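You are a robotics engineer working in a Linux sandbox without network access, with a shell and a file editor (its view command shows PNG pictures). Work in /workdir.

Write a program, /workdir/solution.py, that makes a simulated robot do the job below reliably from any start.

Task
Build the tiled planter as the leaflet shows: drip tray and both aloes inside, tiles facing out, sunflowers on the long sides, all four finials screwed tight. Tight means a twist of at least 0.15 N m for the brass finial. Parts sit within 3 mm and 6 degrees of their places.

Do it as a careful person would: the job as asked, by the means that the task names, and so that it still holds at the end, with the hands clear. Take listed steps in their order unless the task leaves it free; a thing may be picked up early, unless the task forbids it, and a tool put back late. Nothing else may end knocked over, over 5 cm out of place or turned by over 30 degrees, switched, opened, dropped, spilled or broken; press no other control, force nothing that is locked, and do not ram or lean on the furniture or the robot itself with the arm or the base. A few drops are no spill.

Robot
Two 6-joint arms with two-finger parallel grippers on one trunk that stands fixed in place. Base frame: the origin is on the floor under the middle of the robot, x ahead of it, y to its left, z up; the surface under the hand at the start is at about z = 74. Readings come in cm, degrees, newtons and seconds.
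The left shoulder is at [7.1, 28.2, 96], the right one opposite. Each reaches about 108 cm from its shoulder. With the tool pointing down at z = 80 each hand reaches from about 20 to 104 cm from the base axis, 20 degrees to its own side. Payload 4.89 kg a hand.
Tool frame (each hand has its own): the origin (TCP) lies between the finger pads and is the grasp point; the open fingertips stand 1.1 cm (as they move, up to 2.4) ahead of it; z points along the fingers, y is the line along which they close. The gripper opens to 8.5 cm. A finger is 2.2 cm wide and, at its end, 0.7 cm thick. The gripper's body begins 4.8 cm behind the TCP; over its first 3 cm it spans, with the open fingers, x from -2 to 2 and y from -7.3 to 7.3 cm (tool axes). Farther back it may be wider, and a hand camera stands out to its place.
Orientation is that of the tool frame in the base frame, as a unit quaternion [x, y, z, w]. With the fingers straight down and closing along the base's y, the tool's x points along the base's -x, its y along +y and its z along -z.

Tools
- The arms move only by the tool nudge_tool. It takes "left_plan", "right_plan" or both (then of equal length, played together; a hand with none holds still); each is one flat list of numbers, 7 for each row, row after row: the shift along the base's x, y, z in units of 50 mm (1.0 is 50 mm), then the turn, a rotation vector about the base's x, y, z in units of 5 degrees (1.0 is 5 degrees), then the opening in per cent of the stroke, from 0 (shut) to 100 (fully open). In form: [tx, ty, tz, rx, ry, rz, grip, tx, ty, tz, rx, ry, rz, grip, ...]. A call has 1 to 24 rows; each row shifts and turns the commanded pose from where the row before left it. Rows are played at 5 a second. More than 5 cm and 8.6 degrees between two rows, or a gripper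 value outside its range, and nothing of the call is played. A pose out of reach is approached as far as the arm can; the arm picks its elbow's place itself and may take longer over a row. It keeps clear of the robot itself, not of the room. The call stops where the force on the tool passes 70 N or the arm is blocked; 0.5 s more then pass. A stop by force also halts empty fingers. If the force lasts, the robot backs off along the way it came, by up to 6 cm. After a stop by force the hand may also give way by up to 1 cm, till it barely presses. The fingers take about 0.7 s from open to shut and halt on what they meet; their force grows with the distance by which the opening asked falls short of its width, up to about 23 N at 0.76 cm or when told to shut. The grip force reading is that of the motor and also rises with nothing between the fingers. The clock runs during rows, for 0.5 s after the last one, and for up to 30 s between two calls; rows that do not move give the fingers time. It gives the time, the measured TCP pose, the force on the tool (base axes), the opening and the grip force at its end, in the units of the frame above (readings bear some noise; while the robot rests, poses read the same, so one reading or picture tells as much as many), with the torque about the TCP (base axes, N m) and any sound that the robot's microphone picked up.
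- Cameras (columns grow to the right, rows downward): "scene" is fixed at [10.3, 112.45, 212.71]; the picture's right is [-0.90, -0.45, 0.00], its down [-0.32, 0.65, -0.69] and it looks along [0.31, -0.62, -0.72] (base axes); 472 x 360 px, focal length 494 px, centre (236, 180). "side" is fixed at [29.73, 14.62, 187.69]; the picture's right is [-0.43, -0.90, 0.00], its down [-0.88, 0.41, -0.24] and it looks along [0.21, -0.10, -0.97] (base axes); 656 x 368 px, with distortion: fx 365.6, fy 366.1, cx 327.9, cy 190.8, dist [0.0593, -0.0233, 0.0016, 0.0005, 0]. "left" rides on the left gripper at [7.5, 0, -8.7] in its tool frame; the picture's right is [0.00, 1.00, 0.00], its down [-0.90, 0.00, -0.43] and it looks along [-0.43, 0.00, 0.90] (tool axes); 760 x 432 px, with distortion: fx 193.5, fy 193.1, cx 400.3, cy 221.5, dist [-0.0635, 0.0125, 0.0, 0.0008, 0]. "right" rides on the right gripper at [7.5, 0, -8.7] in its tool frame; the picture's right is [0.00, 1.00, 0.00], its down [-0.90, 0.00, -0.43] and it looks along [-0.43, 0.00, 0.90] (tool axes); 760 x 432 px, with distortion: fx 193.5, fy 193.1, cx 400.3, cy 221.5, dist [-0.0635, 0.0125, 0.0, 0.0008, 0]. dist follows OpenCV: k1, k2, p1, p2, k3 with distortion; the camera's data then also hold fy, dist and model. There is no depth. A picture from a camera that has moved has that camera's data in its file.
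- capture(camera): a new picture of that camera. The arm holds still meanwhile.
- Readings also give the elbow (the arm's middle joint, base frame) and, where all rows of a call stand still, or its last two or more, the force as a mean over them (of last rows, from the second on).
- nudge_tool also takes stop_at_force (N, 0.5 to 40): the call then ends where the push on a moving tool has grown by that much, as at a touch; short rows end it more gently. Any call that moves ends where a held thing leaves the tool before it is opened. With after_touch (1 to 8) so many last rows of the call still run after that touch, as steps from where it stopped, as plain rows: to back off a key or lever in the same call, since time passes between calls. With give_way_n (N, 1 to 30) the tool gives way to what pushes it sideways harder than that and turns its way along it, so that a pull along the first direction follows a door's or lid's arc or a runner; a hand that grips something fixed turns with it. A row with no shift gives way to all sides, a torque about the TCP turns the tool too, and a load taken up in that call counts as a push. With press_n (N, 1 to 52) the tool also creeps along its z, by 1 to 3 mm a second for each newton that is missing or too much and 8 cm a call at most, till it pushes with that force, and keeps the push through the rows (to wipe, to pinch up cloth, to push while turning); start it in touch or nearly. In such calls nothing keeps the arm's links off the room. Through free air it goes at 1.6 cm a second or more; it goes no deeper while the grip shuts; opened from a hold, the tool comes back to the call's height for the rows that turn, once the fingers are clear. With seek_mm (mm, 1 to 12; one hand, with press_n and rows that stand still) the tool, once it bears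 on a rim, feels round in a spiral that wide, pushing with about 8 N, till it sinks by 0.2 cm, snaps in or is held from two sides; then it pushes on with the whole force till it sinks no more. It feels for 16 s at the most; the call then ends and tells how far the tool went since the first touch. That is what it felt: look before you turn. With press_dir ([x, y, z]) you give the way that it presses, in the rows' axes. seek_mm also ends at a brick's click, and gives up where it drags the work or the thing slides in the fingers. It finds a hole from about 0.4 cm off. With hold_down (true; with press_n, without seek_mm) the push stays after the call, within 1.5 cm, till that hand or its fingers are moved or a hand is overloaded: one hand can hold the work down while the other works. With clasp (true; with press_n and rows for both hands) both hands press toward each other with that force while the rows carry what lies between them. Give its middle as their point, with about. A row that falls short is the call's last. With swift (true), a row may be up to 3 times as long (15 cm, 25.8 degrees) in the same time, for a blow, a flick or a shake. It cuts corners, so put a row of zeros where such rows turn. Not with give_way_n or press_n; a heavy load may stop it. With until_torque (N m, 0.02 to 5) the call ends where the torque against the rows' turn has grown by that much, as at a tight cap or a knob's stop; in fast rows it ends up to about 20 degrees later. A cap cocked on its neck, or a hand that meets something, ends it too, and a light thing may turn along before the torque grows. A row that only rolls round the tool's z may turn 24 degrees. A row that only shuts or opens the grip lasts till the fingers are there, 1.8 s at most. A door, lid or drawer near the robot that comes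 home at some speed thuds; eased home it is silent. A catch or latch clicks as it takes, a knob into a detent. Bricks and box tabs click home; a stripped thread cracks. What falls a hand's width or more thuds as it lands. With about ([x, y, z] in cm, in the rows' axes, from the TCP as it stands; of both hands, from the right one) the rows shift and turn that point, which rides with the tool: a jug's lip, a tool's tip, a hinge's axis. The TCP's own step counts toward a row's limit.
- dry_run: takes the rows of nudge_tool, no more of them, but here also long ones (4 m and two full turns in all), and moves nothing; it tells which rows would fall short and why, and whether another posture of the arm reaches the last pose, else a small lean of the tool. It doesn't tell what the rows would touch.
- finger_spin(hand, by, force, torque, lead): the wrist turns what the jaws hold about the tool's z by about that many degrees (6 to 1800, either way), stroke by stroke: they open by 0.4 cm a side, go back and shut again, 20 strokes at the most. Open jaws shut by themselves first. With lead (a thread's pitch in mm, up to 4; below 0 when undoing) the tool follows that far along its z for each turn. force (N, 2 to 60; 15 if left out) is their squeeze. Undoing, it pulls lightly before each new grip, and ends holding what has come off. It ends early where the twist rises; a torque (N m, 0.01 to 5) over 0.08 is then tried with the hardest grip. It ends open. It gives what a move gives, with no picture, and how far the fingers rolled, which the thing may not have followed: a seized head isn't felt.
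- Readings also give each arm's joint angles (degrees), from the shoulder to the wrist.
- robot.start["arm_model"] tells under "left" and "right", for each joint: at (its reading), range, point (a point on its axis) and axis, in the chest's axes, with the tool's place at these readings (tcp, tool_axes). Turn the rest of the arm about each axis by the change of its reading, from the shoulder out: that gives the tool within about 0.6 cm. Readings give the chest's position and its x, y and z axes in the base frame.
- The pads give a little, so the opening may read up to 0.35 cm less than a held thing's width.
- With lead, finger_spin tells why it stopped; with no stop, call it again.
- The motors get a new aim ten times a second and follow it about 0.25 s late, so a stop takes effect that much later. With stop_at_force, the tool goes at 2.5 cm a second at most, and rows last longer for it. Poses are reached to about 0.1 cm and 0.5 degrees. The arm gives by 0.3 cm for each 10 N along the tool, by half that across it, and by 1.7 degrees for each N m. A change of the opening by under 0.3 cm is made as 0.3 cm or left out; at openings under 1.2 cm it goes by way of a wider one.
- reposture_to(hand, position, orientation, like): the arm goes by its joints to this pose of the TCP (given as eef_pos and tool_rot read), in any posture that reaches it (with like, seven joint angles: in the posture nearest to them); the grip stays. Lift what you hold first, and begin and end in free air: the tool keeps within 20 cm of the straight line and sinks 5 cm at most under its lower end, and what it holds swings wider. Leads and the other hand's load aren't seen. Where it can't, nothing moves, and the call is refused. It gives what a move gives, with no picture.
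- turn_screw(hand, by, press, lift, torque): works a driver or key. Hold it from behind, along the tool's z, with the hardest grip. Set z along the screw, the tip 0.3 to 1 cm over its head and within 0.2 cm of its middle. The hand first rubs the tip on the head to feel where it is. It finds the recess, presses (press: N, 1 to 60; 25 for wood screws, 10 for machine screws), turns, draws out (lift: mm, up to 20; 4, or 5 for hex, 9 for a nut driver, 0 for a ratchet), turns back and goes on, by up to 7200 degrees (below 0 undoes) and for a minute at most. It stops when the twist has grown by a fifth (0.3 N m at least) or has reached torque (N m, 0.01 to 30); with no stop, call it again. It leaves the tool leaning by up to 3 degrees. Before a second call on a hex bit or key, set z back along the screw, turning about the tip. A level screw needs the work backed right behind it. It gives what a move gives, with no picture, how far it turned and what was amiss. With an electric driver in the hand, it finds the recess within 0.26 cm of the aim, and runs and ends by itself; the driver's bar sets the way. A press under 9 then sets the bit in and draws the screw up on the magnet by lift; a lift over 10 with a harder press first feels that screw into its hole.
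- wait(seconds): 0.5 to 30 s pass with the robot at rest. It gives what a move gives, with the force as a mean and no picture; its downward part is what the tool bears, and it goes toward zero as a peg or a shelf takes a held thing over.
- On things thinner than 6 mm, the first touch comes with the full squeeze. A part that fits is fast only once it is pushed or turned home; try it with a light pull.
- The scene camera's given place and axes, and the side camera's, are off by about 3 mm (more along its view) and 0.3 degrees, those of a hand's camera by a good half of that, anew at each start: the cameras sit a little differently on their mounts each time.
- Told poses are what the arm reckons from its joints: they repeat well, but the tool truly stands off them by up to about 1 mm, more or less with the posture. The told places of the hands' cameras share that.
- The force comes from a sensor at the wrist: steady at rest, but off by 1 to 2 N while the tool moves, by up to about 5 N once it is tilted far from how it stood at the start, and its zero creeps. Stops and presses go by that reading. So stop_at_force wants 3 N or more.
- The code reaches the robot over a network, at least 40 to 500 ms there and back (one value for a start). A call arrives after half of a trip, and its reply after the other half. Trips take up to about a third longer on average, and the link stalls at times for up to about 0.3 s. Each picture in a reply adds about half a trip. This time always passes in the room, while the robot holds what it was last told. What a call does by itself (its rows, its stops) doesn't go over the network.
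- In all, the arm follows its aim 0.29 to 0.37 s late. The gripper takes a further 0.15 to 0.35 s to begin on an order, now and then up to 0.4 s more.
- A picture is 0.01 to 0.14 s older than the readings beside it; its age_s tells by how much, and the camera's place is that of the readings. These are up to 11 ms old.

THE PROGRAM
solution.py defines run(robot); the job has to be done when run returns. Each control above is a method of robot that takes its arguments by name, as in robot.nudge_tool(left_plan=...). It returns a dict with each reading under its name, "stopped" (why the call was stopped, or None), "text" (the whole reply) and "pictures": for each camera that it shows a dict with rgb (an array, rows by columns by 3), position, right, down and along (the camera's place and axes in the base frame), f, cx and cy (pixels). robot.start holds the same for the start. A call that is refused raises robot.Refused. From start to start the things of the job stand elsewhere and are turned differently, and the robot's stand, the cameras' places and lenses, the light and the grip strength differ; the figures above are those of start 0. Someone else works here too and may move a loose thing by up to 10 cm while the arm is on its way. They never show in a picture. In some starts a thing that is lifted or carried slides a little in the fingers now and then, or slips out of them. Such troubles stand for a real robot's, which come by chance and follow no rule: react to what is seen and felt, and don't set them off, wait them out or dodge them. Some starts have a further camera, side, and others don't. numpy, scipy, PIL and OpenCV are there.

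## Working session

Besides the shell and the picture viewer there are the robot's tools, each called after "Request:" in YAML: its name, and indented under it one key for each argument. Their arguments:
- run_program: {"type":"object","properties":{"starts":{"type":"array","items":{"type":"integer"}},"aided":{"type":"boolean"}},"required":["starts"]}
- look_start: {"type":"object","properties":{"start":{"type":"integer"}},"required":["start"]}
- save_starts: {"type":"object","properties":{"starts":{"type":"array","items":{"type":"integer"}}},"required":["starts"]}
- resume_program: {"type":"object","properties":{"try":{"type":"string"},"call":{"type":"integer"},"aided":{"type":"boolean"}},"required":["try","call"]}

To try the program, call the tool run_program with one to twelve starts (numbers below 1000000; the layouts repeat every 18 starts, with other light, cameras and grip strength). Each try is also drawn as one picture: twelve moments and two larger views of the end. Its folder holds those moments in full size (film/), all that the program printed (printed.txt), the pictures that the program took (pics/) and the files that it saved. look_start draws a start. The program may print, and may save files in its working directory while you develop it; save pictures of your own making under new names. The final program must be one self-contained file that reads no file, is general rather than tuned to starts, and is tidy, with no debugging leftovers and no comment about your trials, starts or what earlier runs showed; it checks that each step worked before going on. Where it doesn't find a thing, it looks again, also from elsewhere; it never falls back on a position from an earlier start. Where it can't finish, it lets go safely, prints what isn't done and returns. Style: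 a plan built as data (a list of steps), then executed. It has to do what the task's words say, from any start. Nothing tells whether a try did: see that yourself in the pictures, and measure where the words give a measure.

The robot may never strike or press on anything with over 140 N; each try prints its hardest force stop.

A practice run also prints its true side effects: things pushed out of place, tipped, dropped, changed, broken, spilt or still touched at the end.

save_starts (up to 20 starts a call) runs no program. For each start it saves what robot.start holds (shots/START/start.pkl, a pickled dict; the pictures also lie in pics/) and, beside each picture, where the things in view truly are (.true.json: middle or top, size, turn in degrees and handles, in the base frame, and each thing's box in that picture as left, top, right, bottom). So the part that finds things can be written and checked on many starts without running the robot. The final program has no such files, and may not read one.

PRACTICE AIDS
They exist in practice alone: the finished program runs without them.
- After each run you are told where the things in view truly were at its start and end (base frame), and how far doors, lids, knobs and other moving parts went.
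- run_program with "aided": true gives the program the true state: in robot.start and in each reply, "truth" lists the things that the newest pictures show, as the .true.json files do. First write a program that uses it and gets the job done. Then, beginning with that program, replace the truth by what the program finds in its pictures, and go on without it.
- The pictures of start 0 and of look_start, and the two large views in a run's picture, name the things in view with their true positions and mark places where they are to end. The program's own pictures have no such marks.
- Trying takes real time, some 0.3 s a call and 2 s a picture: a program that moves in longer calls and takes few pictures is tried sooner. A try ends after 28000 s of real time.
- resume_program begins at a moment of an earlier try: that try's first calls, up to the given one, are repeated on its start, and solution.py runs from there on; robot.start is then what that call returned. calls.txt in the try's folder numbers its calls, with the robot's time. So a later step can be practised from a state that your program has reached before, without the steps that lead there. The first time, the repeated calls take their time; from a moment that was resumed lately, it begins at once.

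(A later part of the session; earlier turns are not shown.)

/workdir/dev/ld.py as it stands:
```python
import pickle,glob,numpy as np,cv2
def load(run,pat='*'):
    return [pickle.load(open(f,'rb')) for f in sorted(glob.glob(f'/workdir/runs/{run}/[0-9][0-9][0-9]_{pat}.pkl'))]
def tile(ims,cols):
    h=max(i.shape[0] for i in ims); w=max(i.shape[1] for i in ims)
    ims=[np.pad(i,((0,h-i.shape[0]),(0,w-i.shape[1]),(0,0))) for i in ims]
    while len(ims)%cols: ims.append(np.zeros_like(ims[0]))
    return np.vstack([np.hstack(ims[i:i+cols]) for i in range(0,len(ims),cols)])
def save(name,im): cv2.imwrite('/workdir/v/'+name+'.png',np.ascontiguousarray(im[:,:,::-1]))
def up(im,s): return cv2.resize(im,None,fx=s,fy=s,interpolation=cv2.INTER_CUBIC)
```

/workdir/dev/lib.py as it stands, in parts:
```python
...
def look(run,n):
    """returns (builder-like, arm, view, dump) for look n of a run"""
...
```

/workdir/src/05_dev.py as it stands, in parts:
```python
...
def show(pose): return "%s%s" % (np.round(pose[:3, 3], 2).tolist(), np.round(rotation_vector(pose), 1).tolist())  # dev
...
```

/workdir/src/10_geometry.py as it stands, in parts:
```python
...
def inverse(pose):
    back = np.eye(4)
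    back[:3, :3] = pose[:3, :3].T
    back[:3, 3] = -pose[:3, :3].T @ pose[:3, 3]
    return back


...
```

```bash
cd /workdir && cat > dev/lg.sh <<'EOF'
#!/bin/sh
# lg.sh run [from] [to] : compact log without commands and search candidates
grep -v '^\[[0-9]* c[0-9]* p[0-9]*\]    ' /workdir/runs/$1/log.txt | sed -e 's/; the commanded pose is now the measured one//; s/doubt \[[^]]*\]//; s/^\[[0-9]* c\([0-9]*\) p[0-9]*\]/\1/; s/, /,/g; s/support [0-9]* //; s/-0\.0\([],]\)/0\1/g; s/\([[,]\)0\.0\([],]\)/\10\2/g; s/\([[,]\)0\.0\([],]\)/\10\2/g' | cut -c1-${W:-170} | sed -n "${2:-1},${3:-400}p"
EOF
chmod +x dev/lg.sh; for s in 19 20 21 22; do echo "--- $s"; dev/lg.sh 015_start$s 4 22; done
```

```text
--- 19
29 == 1 calibrate the cameras t43.1 cpu 15
37 mount right [-0.02,0.01,-0.27][0.1,-0.1,0] 0.69  ['base','tray','post']
47 mount left [-0.04,0.06,-0.27][0.2,0,0] 0.65  ['base','tray','post','finial']
47 == 2 tell the tiles apart t98.4 cpu 19
47 == 3 stand the base within reach t98.4 cpu 19
47 site [80.14,-2.75,74.0][0,0,1.7] -> [75.64,-1.25,74.0][0,0,61.7] cost 21.7
47 take finial [63.56,-3.22,75.22][-97.6,45.4,97.6] right lean 45 cost 8.1 to [60.0,0,74.0][0,0,61.7]
51   refit finial [63.56,-3.22,75.22][-97.6,45.4,97.6] moved [0,0,0][0,0,0] score 0.00 
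51   refit finial [62.86,-3.92,75.22][-97.6,45.4,97.6] moved [0,0.99,-0.08][0,0,0] score 0.00 
86 found finial at [62.77,-2.29,74.0][0,0,0] 
86 take finial [62.77,-2.29,74.0][0,0,0] left lean 0 cost 0.0 to [60.0,0,74.0][0,0,61.7]
88   refit finial [62.77,-2.29,74.0][0,0,0] moved [0,0,0][0,0,0] score 0.00 
88   refit finial [62.07,-2.99,74.0][0,0,0] moved [-0.7,-0.7,0][0,0,0] score 0.00 
122 found finial at [62.8,-2.31,74.0][0,0,0] 
122 take finial [62.8,-2.31,74.0][0,0,0] left lean 0 cost 0.0 to [60.0,0,74.0][0,0,61.7]
124   refit finial [62.8,-2.31,74.0][0,0,0] moved [0,0,0][0,0,0] score 0.00 
124   refit finial [62.1,-3.01,74.0][0,0,0] moved [-0.7,-0.7,0][0,0,0] score 0.00 
158 found finial at [62.78,-2.29,74.0][0,0,0] 
158 take finial [62.78,-2.29,74.0][0,0,0] left lean 0 cost 0.0 to [60.0,0,74.0][0,0,61.7]
--- 20
29 == 1 calibrate the cameras t49.1 cpu 16
37 mount right [-0.04,-0.01,-0.24][0.1,0,0] 0.70  ['base','tray','post','finial','finial']
47 mount left [-0.18,0.11,-0.36][0.2,-0.1,0] 0.64  ['base','post','finial']
47 == 2 tell the tiles apart t108.0 cpu 20
47 == 3 stand the base within reach t108.0 cpu 20
47 site [85.74,0.88,74.0][0,0,87.3] -> [75.24,6.88,74.0][0,0,157.3] cost 41.4
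47 take post [73.29,8.45,74.0][0,0,6.5] left lean 0 cost 1.8 to [62.0,16.0,74.0][0,0,157.3]
49   refit post [73.29,8.45,74.0][0,0,6.5] moved [0,0,0][0,0,0] score 0.00 TRUTH d[-0.11,-0.15,0] yaw -1 tilt 0/0
49   refit post [72.59,7.75,74.0][0,0,6.5] moved [-0.77,-0.62,0][0,0,0] score 0.00 TRUTH d[-0.81,-0.85,0] yaw -1 tilt 0/0
82 SETBACK stand the base within reach: the post was not found again
115 found post at [73.33,9.33,74.0][0,0,57.6] TRUTH d[-0.07,0.73,0] yaw -39 tilt 0/0
115 site [85.74,0.88,74.0][0,0,87.3] -> [75.24,6.88,74.0][0,0,157.3] cost 41.4
115 take post [73.33,9.33,74.0][0,0,57.6] left lean 0 cost 1.8 to [62.0,16.0,74.0][0,0,157.3]
117 MISMATCH grooved post [73.4,8.6,78.1] yaw 97.0 tilt 0 by 0.7
117   refit post [73.33,9.33,74.0][0,0,57.6] moved [0,0,0][0,0,0] score 0.00 TRUTH d[-0.07,0.73,0] yaw -39 tilt 0/0
117   refit post [72.63,8.63,74.0][0,0,57.6] moved [-0.97,0.22,0][0,0,0] score 0.00 TRUTH d[-0.77,0.03,0] yaw -39 tilt 0/0
150 found post at [73.23,8.48,74.0][0,0,3.4] TRUTH d[-0.17,-0.12,0] yaw -4 tilt 0/0
150 take post [73.23,8.48,74.0][0,0,3.4] left lean 0 cost 1.8 to [62.0,16.0,74.0][0,0,157.3]
152   refit post [73.23,8.48,74.0][0,0,3.4] moved [0,0,0][0,0,0] score 0.00 TRUTH d[-0.17,-0.12,0] yaw -4 tilt 0/0
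--- 21
29 == 1 calibrate the cameras t53.6 cpu 16
37 mount right [0.05,0.23,-0.53][0.1,-0.1,0] 0.69  ['base','post','finial']
47 mount left [0,0.01,0][-0.1,-0.1,-0.1] 0.70  ['base','sunflower tile','sunflower tile','daisy tile','daisy tile','post']
47 == 2 tell the tiles apart t115.6 cpu 20
47 == 3 stand the base within reach t115.6 cpu 20
47 site [86.27,3.19,74.0][0,0,90.1] -> [74.27,4.69,74.0][0,0,160.1] cost 51.1
47 take aloe [70.02,-2.17,74.0][0,0,0] right lean 31 cost 9.2 to [74.0,-14.0,74.0][0,0,160.1]
50   refit aloe [70.02,-2.17,74.0][0,0,0] moved [0,0,0][0,0,0] score 0.00 TRUTH d[-0.08,0.03,0.02] yaw 13 tilt 0/0
50   refit aloe [69.32,-2.87,74.0][0,0,0] moved [-0.7,-0.7,0][0,0,0] score 0.00 TRUTH d[-0.78,-0.67,0.02] yaw 13 tilt 0/0
85 found aloe at [69.98,-2.26,74.0][0,0,0] TRUTH d[-0.12,-0.06,0.02] yaw 13 tilt 0/0
85 take aloe [69.98,-2.26,74.0][0,0,0] right lean 31 cost 9.2 to [74.0,-14.0,74.0][0,0,160.1]
87   refit aloe [69.98,-2.26,74.0][0,0,0] moved [0,0,0][0,0,0] score 0.00 TRUTH d[-0.12,-0.06,0.02] yaw 13 tilt 0/0
87   refit aloe [69.28,-2.96,74.0][0,0,0] moved [-0.7,-0.7,0][0,0,0] score 0.00 TRUTH d[-0.82,-0.76,0.02] yaw 13 tilt 0/0
122 found aloe at [69.99,-2.26,74.0][0,0,0] TRUTH d[-0.11,-0.06,0.02] yaw 13 tilt 0/0
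122 take aloe [69.99,-2.26,74.0][0,0,0] right lean 31 cost 9.2 to [74.0,-14.0,74.0][0,0,160.1]
124   refit aloe [69.99,-2.26,74.0][0,0,0] moved [0,0,0][0,0,0] score 0.00 TRUTH d[-0.11,-0.06,0.02] yaw 13 tilt 0/0
124   refit aloe [69.29,-2.96,74.0][0,0,0] moved [-0.7,-0.7,0][0,0,0] score 0.00 TRUTH d[-0.81,-0.76,0.02] yaw 13 tilt 0/0
159 found aloe at [69.97,-2.26,74.0][0,0,0] TRUTH d[-0.13,-0.06,0.02] yaw 13 tilt 0/0
159 take aloe [69.97,-2.26,74.0][0,0,0] right lean 31 cost 9.2 to [74.0,-14.0,74.0][0,0,160.1]
--- 22
29 == 1 calibrate the cameras t44.2 cpu 17
37 mount right [0.02,0.1,-0.3][0.1,0.1,0.1] 0.67  ['base']
47 mount left [0.1,0,0.05][-0.1,0,0] 0.66  ['base']
47 == 2 tell the tiles apart t101.6 cpu 20
47 == 3 stand the base within reach t101.6 cpu 20
47 site [79.35,0.49,74.0][0,0,145.5] -> [76.35,4.99,74.0][0,0,85.5] cost 18.4
47 take base [79.35,0.49,74.0][0,0,145.5] left lean 0 cost 0.3 to [76.35,4.99,74.0][0,0,85.5]
49   base [79.29,0.51,74.0][0,0,145.4] moved [0.06,0.01,0][0,0,-0.1] z -0.00 score 0.70 TRUTH d[-0.11,-0.09,0.05] yaw 0 tilt 0/0
54   grasp opening 0.61 of 0.52 err [-0.02,0.06,-0.05][0,0,0] F [1.6 2.  0. ]
61   base [76.14,4.96,74.0][0,0,86.4] moved [-0.04,0.21,0][0,0,0.9] z 0.05 score 0.69 TRUTH d[-0.16,-0.04,0.05] yaw 0 tilt 0/0
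61 == 4 fit the tray t133.9 cpu 22
61 take tray [68.45,-38.81,74.0][0,0,128.6] right lean 0 cost 0.2 to [76.14,4.96,75.83][0,0,86.4]
64   refit tray [68.45,-38.81,74.0][0,0,128.6] moved [0,0,0][0,0,0] score 0.00 TRUTH d[-0.05,-0.11,0] yaw 1 tilt 0/0
64   refit tray [67.75,-39.51,74.0][0,0,128.6] moved [-0.11,0.98,0][0,0,0] score 0.00 TRUTH d[-0.75,-0.81,0] yaw 1 tilt 0/0
98 SETBACK fit the tray: the tray was not found again
132 found tray at [68.44,-39.26,74.0][0,0,131.3] TRUTH d[-0.06,-0.56,0] yaw 3 tilt 0/0
132 take tray [68.44,-39.26,74.0][0,0,131.3] right lean 0 cost 0.2 to [76.14,4.96,75.83][0,0,86.4]
134   refit tray [68.44,-39.26,74.0][0,0,131.3] moved [0,0,0][0,0,0] score 0.00 TRUTH d[-0.06,-0.56,0] yaw 3 tilt 0/0
134   refit tray [67.74,-39.96,74.0][0,0,131.3] moved [-0.06,0.99,0][0,0,0] score 0.00 TRUTH d[-0.76,-1.26,0] yaw 3 tilt 0/0
```

```bash
cd /workdir && cat > dev/g1.py <<'EOF'
from lib import *
ims=[]
for run,n in (('015_start19',51),('015_start20',49),('015_start21',50),('015_start22',64)):
    b,arm,v,d=look(run,n)
    print(run,show(inverse(arm.pose)@v.told),v.focal,v.centre,v.lens,v.rgb.shape,arm.opening)
    im=v.rgb.copy(); im[v.screened>0,2]=160
    ims.append(im)
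save('a',tile(ims,2))
EOF
cd dev && export OMP_NUM_THREADS=1 OPENBLAS_NUM_THREADS=1 && python3 g1.py; python3 - <<'EOF'
import glob,json,numpy as np
for d in sorted(glob.glob('/workdir/runs/015_start*')):
    fs=sorted(glob.glob(d+'/pics/000_*.json'))
    print(d[-2:],[ (f.split('_')[-1][:-5], round(json.load(open(f))['f'])) for f in fs])
EOF
```

```text
015_start19 [7.38, -0.06, -8.73][-20.0, -20.0, 88.4] [193.5 193.1] [399.8 221. ] [-0.0635  0.0125  0.      0.0008  0.    ] (432, 760, 3) 4.2
015_start20 [7.56, -0.06, -8.69][-19.9, -20.0, 88.4] [193.5 193.1] [399.8 221. ] [-0.0635  0.0125  0.      0.0008  0.    ] (432, 760, 3) 4.12
015_start21 [7.51, -0.1, -8.6][-20.0, -19.9, 88.5] [193.5 193.1] [399.8 221. ] [-0.0635  0.0125  0.      0.0008  0.    ] (432, 760, 3) 7.84
015_start22 [7.59, -0.1, -8.64][-20.0, -19.9, 88.5] [193.5 193.1] [399.8 221. ] [-0.0635  0.0125  0.      0.0008  0.    ] (432, 760, 3) 2.08
19 [('left', 194), ('right', 194), ('scene', 494), ('side', 411)]
20 [('left', 194), ('right', 194), ('scene', 494), ('side', 503)]
21 [('left', 194), ('right', 194), ('scene', 394), ('side', 503)]
22 [('left', 194), ('right', 194), ('scene', 468), ('side', 405)]
23 [('left', 194), ('right', 194), ('scene', 407), ('side', 418)]
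24 [('left', 194), ('right', 194), ('scene', 368), ('side', 503)]
25 [('left', 194), ('right', 194), ('scene', 494), ('side', 433)]
26 [('left', 194), ('right', 194), ('scene', 494), ('side', 503)]
27 [('left', 194), ('right', 194), ('scene', 405), ('side', 503)]
28 [('left', 194), ('right', 194), ('scene', 345), ('side', 475)]
29 [('left', 194), ('right', 194), ('scene', 373), ('side', 503)]
30 [('left', 194), ('right', 194), ('scene', 449), ('side', 471)]
```

View /workdir/v/a.png

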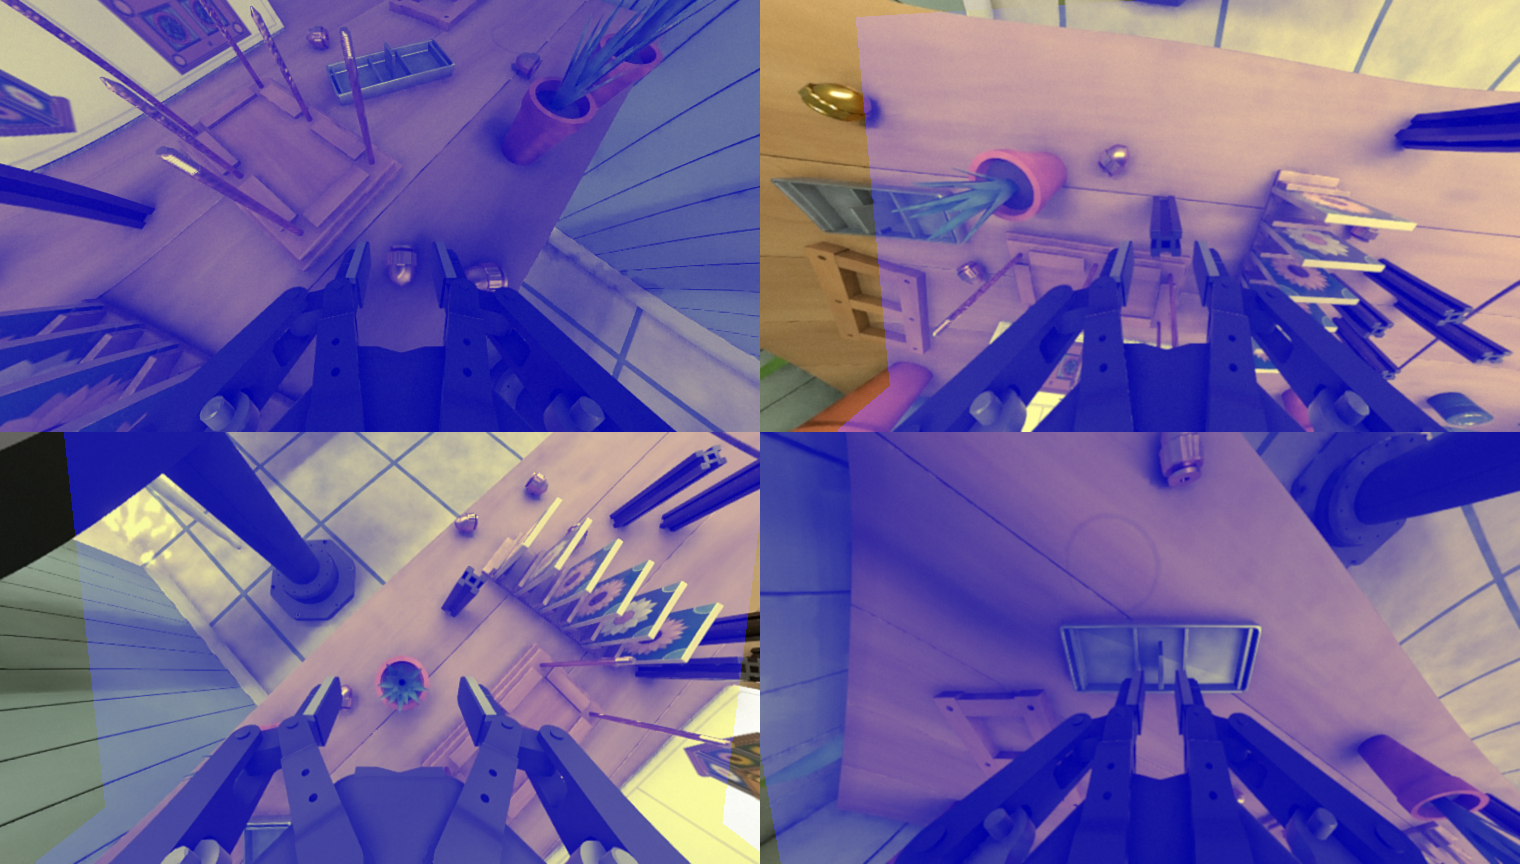

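```bash
cd /workdir && dev/lg.sh 015_start27 4 400 | grep -v " base \[\| grasp op\|  hold\|take post\|refit post\|take sunfl\|refit sunfl" | cut -c1-150 | awk 'NR<12 || NR>30' | head -120; grep "== " runs/015_start27/log.txt | awk '{printf "%s %s %s;", $1,$5,$(NF-2)}'
```

```text
29 == 1 calibrate the cameras t53.1 cpu 17
37 mount right [-0.01,0.19,0.02][0.2,-0.1,0] 0.69  ['base','tray','post','post','finial']
47 mount left [0.08,0.07,-0.05][0,-0.1,-0.1] 0.73  ['base','tray','post','post','finial']
47 == 2 tell the tiles apart t114.7 cpu 22
47 == 3 stand the base within reach t114.7 cpu 22
47 site [67.62,-3.47,74.0][0,0,92.3] -> [67.62,-3.47,74.0][0,0,92.3] cost 4.0
47 take finial [53.41,-7.81,75.22][9.8,89.6,-9.8] right lean 0 cost 10.4 to [54.06,-21.4,75.22][-71.0,68.2,71.0]
51   refit finial [53.53,-7.86,75.22][9.4,89.6,-9.4] moved [0,-0.02,0.13][-0.5,0,0] score 0.66 
64 == 4 fit the tray t167.2 cpu 31
64 take tray [68.02,-21.82,74.0][0,0,5.8] right lean 0 cost 0.5 to [67.62,-3.47,75.83][0,0,92.3]
67   refit tray [67.95,-21.76,74.0][0,0,5.7] moved [-0.06,0.06,0][0,0,-0.1] score 0.66 TRUTH d[-0.15,0.04,0] yaw -0 tilt 0/0
145 == 8 fit the post t365.6 cpu 98
157   insert post left 10.46 lateral [-0.06  0.02] F [0.  0.  0.7] TRUTH d[0.02,0.08,-0.01] yaw 0 tilt 0/0
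158   seek None lateral [ 0.18 -0.02  2.51]
159   insert post left -0.05 lateral [ 0.19 -0.07] F [-0.5  1.   3.3] TRUTH d[0.03,-0.02,-0.02] yaw 0 tilt 1/0
163   misfit post [-0.04,-0.02,-0.1][-0.5,-0.6,0.4] score 0.84  TRUTH d[-0.11,0.03,0.03] yaw 0 tilt 0/0
163 == 9 fit the post t449.9 cpu 138
178   insert post left -0.01 lateral [ 0.02 -0.03] F [-0.5  0.6  3.1] TRUTH d[-0.11,0.02,0.02] yaw 0 tilt 0/0
182   misfit post [-0.01,-0.06,-0.13][0.3,-0.3,0.3] score 0.87  TRUTH d[-0.12,0.03,0.03] yaw 0 tilt 0/0
182 == 10 fit the post t494.5 cpu 140
198   insert post left -0.03 lateral [0.01 0.  ] F [ 0.7 -0.4  3.1] TRUTH d[-0.08,-0.02,0] yaw 0 tilt 0/0
202   misfit post [0.03,-0.03,-0.14][0.4,0.1,0.2] score 0.75  TRUTH d[-0.08,0.03,0.03] yaw 0 tilt 0/0
202 == 11 fit the post t539.8 cpu 141
218   insert post left 9.36 lateral [ 0.09 -0.06] F [0.  0.4 1. ] TRUTH d[-0.02,0.04,-0.01] yaw 0 tilt 0/0
219   seek None lateral [ 0.22 -0.08  1.37]
220   insert post left -0.02 lateral [ 0.17 -0.05] F [-0.5  1.   3.2] TRUTH d[-0.1,0.03,0.01] yaw 0 tilt 1/1
224   misfit post [-0.03,-0.03,-0.14][0.4,0,-0.2] score 0.85  TRUTH d[-0.08,0.06,0.03] yaw 0 tilt 0/0
224 == 12 fit the post t596.6 cpu 143
236   insert post left 9.38 lateral [ 0.02 -0.  ] F [0.3 0.1 1.2] TRUTH d[0,0.04,0.01] yaw 0 tilt 1/0
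237   seek None lateral [ 0.12 -0.07  1.35]
238   insert post left -0.01 lateral [ 0.12 -0.06] F [-0.4  0.   2.1] TRUTH d[-0.02,0.02,0.02] yaw 0 tilt 1/1
242   misfit post [0.04,0,-0.15][0.1,0.1,-0.1] score 0.72  TRUTH d[-0.06,-0.04,0.03] yaw 0 tilt 0/0
242 == 13 fit the sunflower tile t646.5 cpu 144
259   insert sunflower tile left 0.01 lateral [0.02 0.04] F [ 0.  -0.2  3.4] TRUTH d[-0.05,0.08,0.03] yaw 0 tilt 0/0
265   paint [0.88 0.  ]
265   misfit sunflower tile [0.01,0.09,0.06][-0.1,0,0.1] score 0.73  TRUTH d[0.01,0.01,0.02] yaw 0 tilt 0/0
265 == 14 fit the sunflower tile t709.7 cpu 146
283   insert sunflower tile left -0.03 lateral [ 0.02 -0.03] F [ 0.6 -0.3  1.2] TRUTH d[0,-0.03,-0.02] yaw 0 tilt 0/0
290   paint [0.89 0.  ]
290   misfit sunflower tile [0.06,0.07,0.07][0.5,0,0] score 0.90  TRUTH d[-0.04,-0.03,0.02] yaw 0 tilt 0/0
290 == 15 fit the sunflower tile t781.1 cpu 148
304   insert sunflower tile left -0.01 lateral [0.04 0.02] F [0.5 1.6 2.9] TRUTH d[-0.04,0.05,0.01] yaw -0 tilt 1/0
310   paint [0.84 0.  ]
310   misfit sunflower tile [0.01,-0.05,0.05][-0.7,0.1,-0.2] score 0.88  TRUTH d[-0.16,0.01,0.02] yaw 0 tilt 0/0
310 == 16 fit the sunflower tile t829.7 cpu 150
323   insert sunflower tile left 0.00 lateral [ 0.07 -0.07] F [0.5 1.9 2.9] TRUTH d[-0.08,0.03,0.03] yaw 0 tilt 1/0
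329   paint [0.82 0.  ]
329   misfit sunflower tile [-0.05,-0.06,0.04][-0.7,-0.1,-0.1] score 0.85  TRUTH d[-0.08,0.07,0.02] yaw 0 tilt 0/0
329 == 17 fit the daisy tile t877.2 cpu 151
329 take daisy tile [60.92,17.65,74.8][0,0,-67.8] right lean 20 cost 7.9 to [67.94,-12.56,76.32][0,0,2.3]
332   refit daisy tile [61.0,17.57,74.8][0,0,-67.8] moved [0.11,0.04,0][0,0,0] score 0.92 TRUTH d[-0.1,-0.13,0] yaw 0 tilt 0/0
344   insert daisy tile left 7.59 lateral [ 0.03 -0.  ] F [ 2.1 -1.   1.4] TRUTH d[0.09,0.04,0.03] yaw 0 tilt 0/0
345   seek None lateral [ 0.15 -0.2  -0.05]
346   insert daisy tile left -0.05 lateral [ 0.14 -0.24] F [-0.5  0.6  7.7] TRUTH d[0.1,0.01,-0.01] yaw 0 tilt 0/0
352   paint [0.07 0.43]
352   misfit daisy tile [-0.08,-0.07,0.07][0,-0.2,0.6] score 0.75  TRUTH d[-0.17,0,0.02] yaw -1 tilt 0/0
352 == 18 fit the daisy tile t957.0 cpu 153
352 take daisy tile [72.03,22.19,74.8][0,0,-67.9] left lean 20 cost 8.1 to [67.36,5.49,76.32][0,0,-178.5]
356   refit daisy tile [72.07,22.25,74.8][0,0,-67.9] moved [-0.04,0.06,0][0,0,-0.1] score 0.88 TRUTH d[-0.13,0.05,0] yaw 0 tilt 0/0
368   insert daisy tile left 7.65 lateral [-0.    0.02] F [ 0.2 -0.1  1.3] TRUTH d[0.11,0,-0.03] yaw 0 tilt 1/0
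369   seek None lateral [ 0.36 -0.09 -0.04]
370   insert daisy tile left -0.04 lateral [ 0.37 -0.09] F [-3.4  1.3  9.7] TRUTH d[0.27,-0.06,-0.1] yaw 0 tilt 1/2
376   paint [0.07 0.53]
376   misfit daisy tile [0.02,-0.1,0.05][0.2,0.1,0.8] score 0.88  TRUTH d[-0.18,0.03,0.02] yaw -1 tilt 0/0
376 == 19 fit the frame t1035.5 cpu 155
376 take frame [80.36,-40.14,74.0][0,0,157.6] right lean 22 cost 10.6 to [67.64,-3.52,84.03][0,0,91.4]
379   refit frame [80.37,-40.13,74.0][0,0,157.6] moved [-0.01,-0.01,0][0,0,0] score 0.56 
379   refit frame [80.37,-40.13,74.0][0,0,157.6] moved [-0.01,-0.01,0][0,0,0] score 0.56 
392   insert frame left -0.05 lateral [-0.02  0.04] F [ 0.6 -0.7  3.4] 
396   misfit frame [0,-0.01,0.11][0.4,0,0] score 0.68  
396 == 20 screw on a finial t1087.6 cpu 157
396 take finial [54.06,-21.4,75.22][-71.0,68.2,71.0] right lean 45 cost 7.9 to [60.0,-26.0,74.0][0,0,91.5]
399   refit finial [54.26,-21.37,75.22][-71.6,67.8,71.6] moved [0,-0.2,0.02][-0.8,0,0] score 0.71 
410 take finial [60.0,-26.0,74.0][0,0,31.5] right lean 0 cost 0.0 to [72.49,-12.7,85.78][0,0,91.5]
413   refit finial [59.96,-26.04,74.0][0,0,31.5] moved [-0.06,-0.01,0][0,0,0] score 0.68 
426   insert finial left -0.01 lateral [0.05 0.04] F [-0.3 -0.4  2.6] 
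427   spin None z 14.40
428   spin None z 14.22
429   spin None z 14.03
430   spin the twist at the wrist rose to the torque asked for z 14.04
434   misfit finial [-0.03,-0.1,-0.17][-0.7,-0.3,0] score 0.62  
434 == 21 screw on a finial t1345.8 cpu 160
434 take finial [50.4,-13.98,75.22][1.3,90.0,-1.3] right lean 0 cost 9.6 to [50.03,-15.4,75.22][-70.2,68.7,70.2]
436   refit finial [50.51,-13.93,75.22][1.7,90.0,-1.7] moved [0,0.06,0.1][0.5,0,0] score 0.64 
446 take finial [50.03,-15.4,75.22][-70.2,68.7,70.2] right lean 55 cost 7.5 to [50.0,-14.0,74.0][0,0,91.2]
449   refit finial [50.12,-15.34,75.22][-70.5,68.5,70.5] moved [0,-0.09,0.06][-0.5,0,0] score 0.70 
458 take finial [50.0,-14.0,74.0][0,0,31.2] left lean 0 cost 0.0 to [63.2,-12.98,85.78][0,0,91.2]
462   refit finial [49.9,-14.09,74.0][0,0,31.2] moved [-0.14,-0.03,0][0,0,0] score 0.75 
473   insert finial left 0.03 lateral [0.04 0.04] F [0.4 0.4 2.6] 
474   spin None z 14.38
475   spin None z 14.16
476   spin None z 13.93
477   spin the twist at the wrist rose to the torque asked for z 13.92
481   misfit finial [-0.03,-0.09,0.01][-0.3,-0.2,0.2] score 0.62  
481 == 22 screw on a finial t1635.4 cpu 171
481 take finial [47.58,29.94,75.22][-110.0,30.1,110.0] right lean 55 cost 7.7 to [48.0,28.0,74.0][0,0,91.0]
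485   refit finial [47.62,29.9,75.22][-109.5,30.8,109.5] moved [0,0.02,-0.05][0.8,0,0] score 0.67 
489 SETBACK screw on a finial: the fingers met something on their way to the finial
489 take finial [47.62,29.9,75.22][-109.5,30.8,109.5] right lean 55 cost 7.7 to [48.0,28.0,74.0][0,0,91.0]
491   refit finial [47.62,29.9,75.22][-109.5,30.8,109.5] moved [0,-0.01,0][0,0,0] score 0.65 
495 SETBACK screw on a finial: the fingers met something on their way to the finial
495 take finial [47.62,29.9,75.22][-109.5,30.8,109.5] right lean 55 cost 7.7 to [48.0,28.0,74.0][0,0,91.0]
497   refit finial [47.61,29.9,75.22][-109.6,30.7,109.6] moved [0,0,0][-0.1,0,0] score 0.65 
501 SETBACK screw on a finial: the fingers met something on their way to the finial
501 take finial [47.61,29.9,75.22][-109.6,30.7,109.6] right lean 55 cost 7.7 to [48.0,28.0,74.0][0,0,91.0]
503   refit finial [47.61,29.9,75.22][-109.5,30.9,109.5] moved [0,0.01,0][0.2,0,0] score 0.65 
507 SETBACK screw on a finial: the fingers met something on their way to the finial
[0 0 t0.0;[111 1 t53.1;[193 2 t114.7;[193 3 t114.7;[271 4 t167.2;[334 5 t207.8;[1217 6 t250.7;[1289 7 t307.0;[1389 8 t365.6;[1900 9 t449.9;[1958 10 t494.5;[2022 11 t539.8;[2113 12 t596.6;[2194 13 t646.5;[2275 14 t709.7;[2363 15 t781.1;[2426 16 t829.7;[2489 17 t877.2;[2629 18 t957.0;[2767 19 t1035.5;[2827 20 t1087.6;[3450 21 t1345.8;[3922 22 t1635.4;
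```

View /workdir/runs/015_start27/film.png

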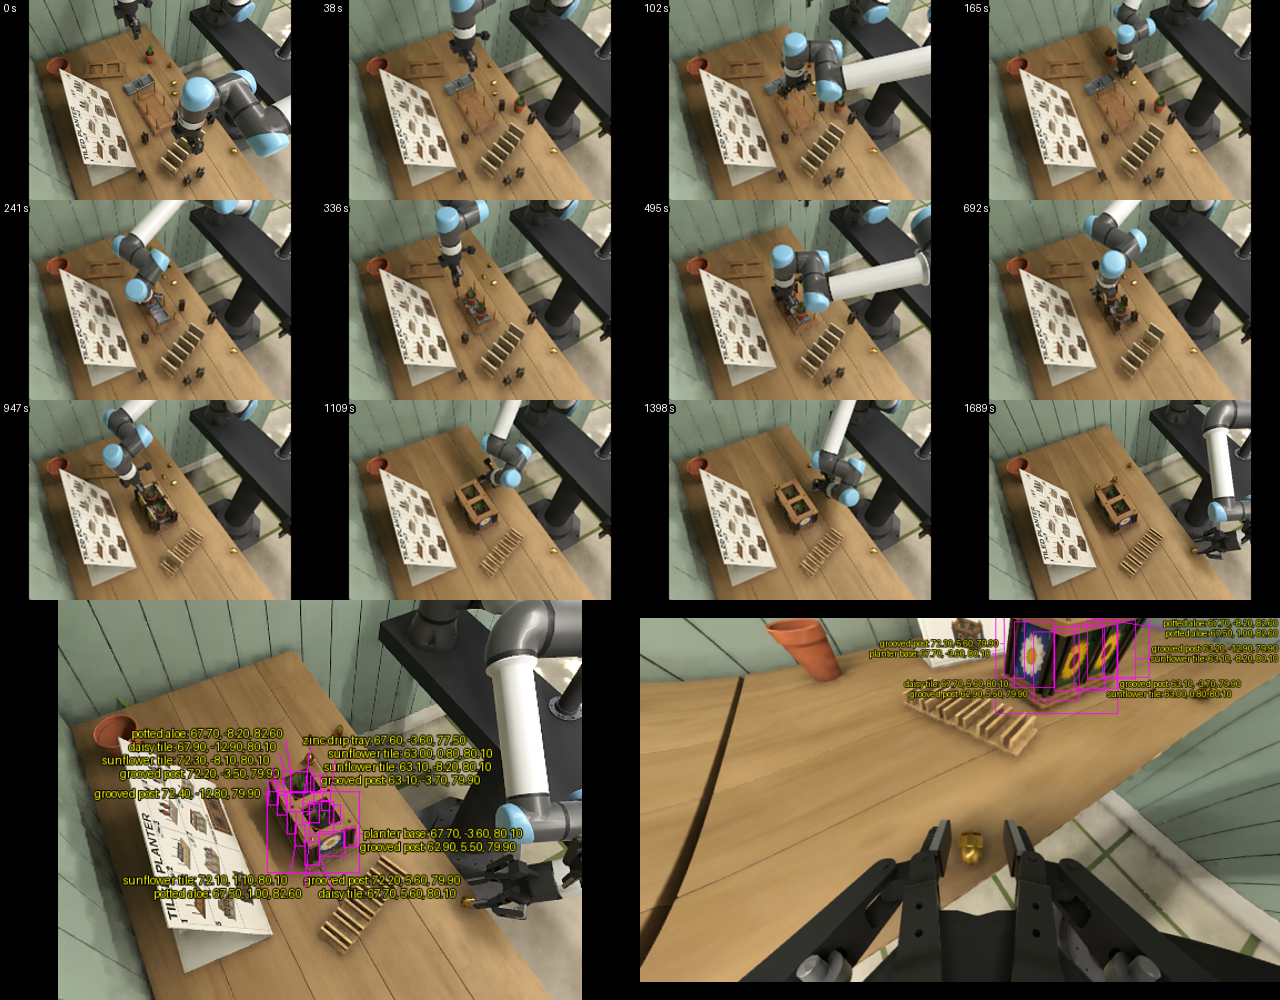

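```bash
cd /workdir && grep "c48[4-9] \|c49[0-5] " runs/015_start27/log.txt | cut -c1-230; grep "c42[5-9] \|c43[0-2] " runs/015_start27/log.txt | cut -c1-330;  grep "c36[6-9] \|c370 " runs/015_start27/log.txt | cut -c1-330; for s in 23 24 25 26 28 29 30; do echo "-- $s"; dev/lg.sh 015_start$s 4 300 | grep "MISM\|SETB\|mount\|insert.*left [1-9]\|seek" | head -8; done
```

```text
[3935 c484 p89]     right nudge [] t1651.8 [45.21, 30.75, 79.97][142.9, -41.1, 73.1] o4.21 F[-1.3, 1.2, -1.3] M[-0.08, -0.12, 0.09]  ['right hand out of reach, approached as far as the arm can: row 2 (row 2: the arm would meet the
[3936 c485 p90]   refit finial [47.62, 29.9, 75.22][-109.5, 30.8, 109.5] moved [0.0, 0.02, -0.05][0.8, 0.0, -0.0] score 0.67 
[3938 c486 p90]     right nudge ['stop_'] t1654.3 [45.21, 30.76, 80.0][142.9, -40.9, 73.1] o4.21 F[-1.0, 1.1, -1.4] M[-0.08, -0.11, 0.08]  ['right hand out of reach, approached as far as the arm can: row 2 (row 2: the arm would me
[3939 c487 p90]     right nudge ['stop_'] t1655.7 [45.2, 30.76, 80.0][142.9, -40.9, 73.1] o4.21 F[-1.0, 1.1, -1.4] M[-0.09, -0.12, 0.08]  ['right hand out of reach, approached as far as the arm can: row 1 (row 1: the arm would mee
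[3941 c488 p90]     right nudge ['stop_'] t1657.1 [45.2, 30.76, 80.0][142.9, -40.9, 73.1] o4.21 F[-1.3, 1.2, -0.9] M[-0.07, -0.09, 0.09]  ['right hand out of reach, approached as far as the arm can: row 1 (row 1: the arm would mee
[3942 c489 p90]     right nudge ['stop_'] t1658.6 [45.2, 30.76, 80.0][142.9, -40.9, 73.1] o4.21 F[-1.0, 0.6, -1.2] M[-0.04, -0.09, 0.12]  ['right hand out of reach, approached as far as the arm can: row 1 (row 1: the arm would mee
[3942 c489 p90] SETBACK screw on a finial: the fingers met something on their way to the finial
[3944 c489 p90] take finial [47.62, 29.9, 75.22][-109.5, 30.8, 109.5] right lean 55 cost 7.7 to [48.0, 28.0, 74.0][0.0, 0.0, 91.0]
[3946 c490 p90]     right nudge [] t1662.0 [45.21, 30.76, 80.0][142.9, -40.9, 73.1] o4.21 F[-1.1, 1.2, -1.4] M[-0.1, -0.12, 0.07]  ['right hand out of reach, approached as far as the arm can: row 2 (row 2: the arm would meet the o
[3948 c491 p91]   refit finial [47.62, 29.9, 75.22][-109.5, 30.8, 109.5] moved [0.0, -0.01, -0.0][-0.0, 0.0, 0.0] score 0.65 
[3949 c492 p91]     right nudge ['stop_'] t1664.3 [45.21, 30.76, 80.0][142.9, -40.9, 73.1] o4.21 F[-1.2, 0.8, -1.1] M[-0.05, -0.1, 0.12]  ['right hand out of reach, approached as far as the arm can: row 1 (row 1: the arm would mee
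[3951 c493 p91]     right nudge ['stop_'] t1665.8 [45.2, 30.76, 80.0][142.9, -40.9, 73.1] o4.21 F[-1.3, 1.1, -0.9] M[-0.07, -0.09, 0.1]  ['right hand out of reach, approached as far as the arm can: row 1 (row 1: the arm would meet
[3952 c494 p91]     right nudge ['stop_'] t1667.2 [45.2, 30.76, 80.0][142.9, -40.9, 73.1] o4.21 F[-1.0, 1.0, -1.3] M[-0.08, -0.1, 0.09]  ['right hand out of reach, approached as far as the arm can: row 1 (row 1: the arm would meet
[3953 c495 p91]     right nudge ['stop_'] t1668.7 [45.2, 30.76, 80.0][142.9, -40.9, 73.1] o4.21 F[-1.2, 1.0, -1.1] M[-0.07, -0.12, 0.1]  ['right hand out of reach, approached as far as the arm can: row 1 (row 1: the arm would meet
[3953 c495 p91] SETBACK screw on a finial: the fingers met something on their way to the finial
[3955 c495 p91] take finial [47.62, 29.9, 75.22][-109.5, 30.8, 109.5] right lean 55 cost 7.7 to [48.0, 28.0, 74.0][0.0, 0.0, 91.0]
[2912 c425 p81]     right nudge ['stop_'] t1158.4 [72.45, -12.67, 88.55][2.5, -179.9, 0.4] o2.42 F[0.3, -0.2, -2.7] M[0.1, 0.01, 0.03] stopped in row 12 (right hand): the force on the tool changed by as much as was asked  
[2923 c426 p81]     right nudge ['stop_'] t1160.3 [72.45, -12.67, 88.55][2.5, -179.9, 0.4] o2.42 F[-0.3, -0.4, 2.6] M[0.04, 0.03, 0.03]   
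[2923 c426 p81]   insert finial left -0.01 lateral [0.05 0.04] F [-0.3 -0.4  2.6] 
[3084 c427 p81]     right finge ['hand', 'by', 'lead', 'torqu', 'force'] t1214.5 [72.44, -12.64, 88.4][3.1, -179.5, 0.9] o3.74 F[0.1, 0.4, 0.3] M[-0.05, 0.03, 0.01]  ['fingers rolled: 720.0', 'strokes: 6'] 
[3084 c427 p81]   spin None z 14.40
[3249 c428 p81]     right finge ['hand', 'by', 'lead', 'torqu', 'force'] t1269.2 [72.46, -12.65, 88.22][3.9, -179.5, 1.4] o3.74 F[-0.1, -0.6, 0.7] M[0.06, -0.02, 0.01]  ['fingers rolled: 720.0', 'strokes: 6'] 
[3249 c428 p81]   spin None z 14.22
[3412 c429 p81]     right finge ['hand', 'by', 'lead', 'torqu', 'force'] t1326.0 [72.41, -12.65, 88.03][4.3, -179.2, 2.2] o3.74 F[-0.2, 0.0, 0.4] M[0.0, -0.03, 0.04]  ['fingers rolled: 720.0', 'strokes: 6'] 
[3412 c429 p81]   spin None z 14.03
[3443 c430 p81]     right finge ['hand', 'by', 'lead', 'torqu', 'force'] t1339.8 [72.42, -12.66, 88.04][19.3, 179.0, -0.9] o3.74 F[0.7, -0.1, 0.5] M[0.02, 0.1, 0.05] the twist at the wrist rose to the torque asked for ['fingers rolled: 7.0', 'strokes: 2'] 
[3443 c430 p81]   spin the twist at the wrist rose to the torque asked for z 14.04
[3445 c431 p81]     right nudge [] t1341.8 [72.42, -12.66, 88.04][19.3, 179.0, -0.9] o2.96 F[0.9, 0.4, 0.7] M[-0.05, 0.14, 0.05]   
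[3446 c432 p81]     right nudge [] t1343.6 [72.39, -12.68, 91.69][19.3, 179.0, -0.9] o2.96 F[-0.2, 0.2, -0.2] M[-0.04, 0.0, 0.01]   
[2667 c366 p72]     left nudge ['stop_'] t993.4 [69.83, 5.67, 94.69][1.8, -160.1, 0.7] o0.66 F[0.3, 0.8, 0.0] M[-0.15, 0.0, 0.05]   TRUTH d[0.17, -0.01, -0.01] yaw 0 tilt 1/0
[2669 c367 p72]     left nudge ['stop_'] t995.0 [69.83, 5.67, 94.69][1.8, -160.1, 0.7] o0.66 F[0.2, 0.6, -0.2] M[-0.13, 0.0, 0.04]   TRUTH d[0.17, -0.01, -0.01] yaw 0 tilt 1/0
[2674 c368 p72]     left nudge ['stop_'] t998.4 [69.79, 5.68, 93.06][1.8, -160.0, 0.6] o0.66 F[0.2, -0.1, 1.3] M[-0.05, 0.07, 0.02] stopped in row 12 (left hand): the force on the tool changed by as much as was asked  TRUTH d[0.11, 0.0, -0.03] yaw 0 tilt 1/0
[2674 c368 p72]   insert daisy tile left 7.65 lateral [-0.    0.02] F [ 0.2 -0.1  1.3] TRUTH d[0.11, 0.0, -0.03] yaw 0 tilt 1/0
[2744 c369 p72]     left nudge ['press', 'seek_', 'press'] t1020.9 [70.15, 5.57, 85.37][3.3, -161.9, -0.3] o0.66 F[-2.8, 1.0, 7.1] M[-0.07, -0.02, 0.03]  ['the left tool went since the first touch: [0.34, -0.11, -7.66]'] TRUTH d[0.26, -0.06, -0.1] yaw 0 tilt 1/2
[2744 c369 p72]   seek None lateral [ 0.36 -0.09 -0.04]
[2750 c370 p72]     left nudge ['stop_'] t1022.7 [70.16, 5.57, 85.37][3.3, -161.9, -0.3] o0.66 F[-3.4, 1.3, 9.7] M[-0.08, -0.02, 0.04]   TRUTH d[0.27, -0.06, -0.1] yaw 0 tilt 1/2
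[2750 c370 p72]   insert daisy tile left -0.04 lateral [ 0.37 -0.09] F [-3.4  1.3  9.7] TRUTH d[0.27, -0.06, -0.1] yaw 0 tilt 1/2
-- 23
37 mount right [0.12,0.03,-0.39][0.1,0.1,0] 0.68  ['base']
47 mount left [-0.06,0.05,-0.31][0,0.1,0.1] 0.69  ['base','finial','finial']
52 SETBACK tell the tiles apart: the flowers on the tiles could not be told apart
87 SETBACK tell the tiles apart: the flowers on the tiles could not be told apart
-- 24
37 mount right [0.09,-0.07,-0.12][0.1,0,0] 0.66  ['base','post','finial']
47 mount left [0.1,0.08,-0.3][0.1,0,0] 0.72  ['base','post','finial']
56 SETBACK tell the tiles apart: the flowers on the tiles could not be told apart
80 SETBACK tell the tiles apart: the flowers on the tiles could not be told apart
104 SETBACK tell the tiles apart: the flowers on the tiles could not be told apart
128 SETBACK tell the tiles apart: the flowers on the tiles could not be told apart
-- 25
38 mount right [-0.01,0.02,-0.26][0.1,-0.1,0] 0.72  ['base','tray','post','finial']
48 mount left [0.11,0.05,-0.07][-0.1,-0.1,-0.1] 0.60  ['base','tray','post','finial']
137 SETBACK stand the base within reach: the base could not be located well enough
-- 26
37 mount right [-0.11,0.01,-0.37][0.1,0.2,0.1] 0.70  ['base']
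46 mount left [0.05,0.08,-0.41][0.1,0,0] 0.68  ['base']
83 SETBACK stand the base within reach: the base was not found again
117 SETBACK stand the base within reach: the base was not found again
-- 28
65 mount right [0.13,0.23,-0.37][-0.2,0.1,-0.1] 0.63  ['base','sunflower tile','sunflower tile','daisy tile']
75 mount left [-0.02,-0.05,-0.71][-0.2,0,0] 0.68  ['base','sunflower tile','sunflower tile','daisy tile']
113 SETBACK stand the base within reach: the base was not found again
147 SETBACK stand the base within reach: the base was not found again
-- 29
37 mount right [-0.19,0.15,0][-0.3,-0.1,0] 0.71  ['base']
47 mount left [0,0.14,-0.24][0.1,0.1,0.1] 0.68  ['base']
-- 30
37 mount right [0.25,0.05,-0.09][0,-0.1,-0.1] 0.70  ['base','post']
47 mount left [-0.02,0.13,0.27][0,-0.2,-0.1] 0.72  ['base','post']
134   insert post left 9.33 lateral [-0.01 -0.04] F [ 0.1 -0.7  0.9] TRUTH d[-0.04,0.04,-0.04] yaw 0 tilt 0/0
135   seek None lateral [ 0.04 -0.24  1.29]
```

```bash
cd /workdir && cat > dev/py.py <<'EOF'
# post yaw/offset history relative to the true base
import sys,glob,pickle,numpy as np,re
def rel(tr):
    b=[o for o in tr if 'base' in o['name']]
    if not b: return None
    b=b[0]; a=np.radians(b['yaw']); R=np.array([[np.cos(a),np.sin(a)],[-np.sin(a),np.cos(a)]]); out={}
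    for o in tr:
        p=R@(np.array(o['centre'][:2])-b['centre'][:2])
        if 'post' in o['name'] and abs(p[0])<10 and abs(p[1])<5.5 and o['centre'][2]<81:
            out[(int(np.sign(round(p[0]/9))),int(np.sign(p[1])))]=int((o['yaw']-b['yaw']+45)%90-45)
    return out
for run in sys.argv[1:]:
    last=None; print(run)
    steps={int(m[1]):m[2] for m in re.finditer(r' c(\d+) p\d+\] == (\d+)',open(f'/workdir/runs/{run}/log.txt').read())}
    for f in sorted(glob.glob(f'/workdir/runs/{run}/look*.pkl')):
        d=pickle.load(open(f,'rb')); r=rel(d.get('truth') or [])
        if r and any(last is None or last.get(k)!=v for k,v in r.items()):
            last={**(last or {}),**r}; n=d['calls']; print(' c',n,'step',steps[max([c for c in steps if c<n])],[last.get((i,j)) for i in(-1,0,1) for j in(-1,1)])
EOF
python3 dev/py.py 014_start0 015_start27; grep -o "right hand out of reach.*" runs/015_start27/log.txt | sed -n '1p;5p'
```

```text
014_start0
 c 296 step 13 [0, -1, 0, 0, 0, 0]
 c 316 step 13 [0, -1, 0, 1, 0, -2]
 c 341 step 14 [0, 0, 0, 1, 0, -2]
 c 363 step 15 [0, 0, 1, 1, 0, -2]
 c 380 step 16 [0, 0, -2, 1, 0, -2]
 c 408 step 17 [1, 0, -2, 1, 0, -5]
 c 422 step 17 [0, 0, -2, 1, 0, -5]
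 c 475 step 17 [0, 0, -2, 1, -6, -4]
 c 487 step 17 [0, 0, -2, 1, -6, -6]
 c 544 step 17 [0, 0, -2, 0, 6, -3]
015_start27
 c 145 step 7 [None, None, None, None, None, 0]
 c 163 step 8 [None, None, None, None, 0, 0]
 c 182 step 9 [None, None, None, 0, 0, 0]
 c 202 step 10 [None, None, 0, 0, 0, 0]
 c 224 step 11 [None, 0, 0, 0, 0, 0]
 c 242 step 12 [0, 0, 0, 0, 0, 0]
 c 263 step 13 [0, 0, 0, -1, 0, 0]
 c 287 step 14 [0, 0, 0, 0, 0, 0]
 c 308 step 15 [0, 0, -1, 0, 4, 0]
 c 327 step 16 [-2, 0, 3, 0, 4, 0]
 c 350 step 17 [-2, 0, 3, 0, -5, 5]
 c 374 step 18 [-3, 1, 3, 0, -5, 5]
 c 434 step 20 [-3, 0, 3, 0, -6, 5]
 c 481 step 21 [-3, 0, 2, 0, -6, 5]
right hand out of reach, approached as far as the arm can: row 2 (row 2: the arm would meet the other arm; short by 0.6 cm and 1.0 degrees)'] 
right hand out of reach, approached as far as the arm can: row 1 (row 1: the arm would meet the other arm; short by 0.4 cm and 0.0 degrees)'] 
```

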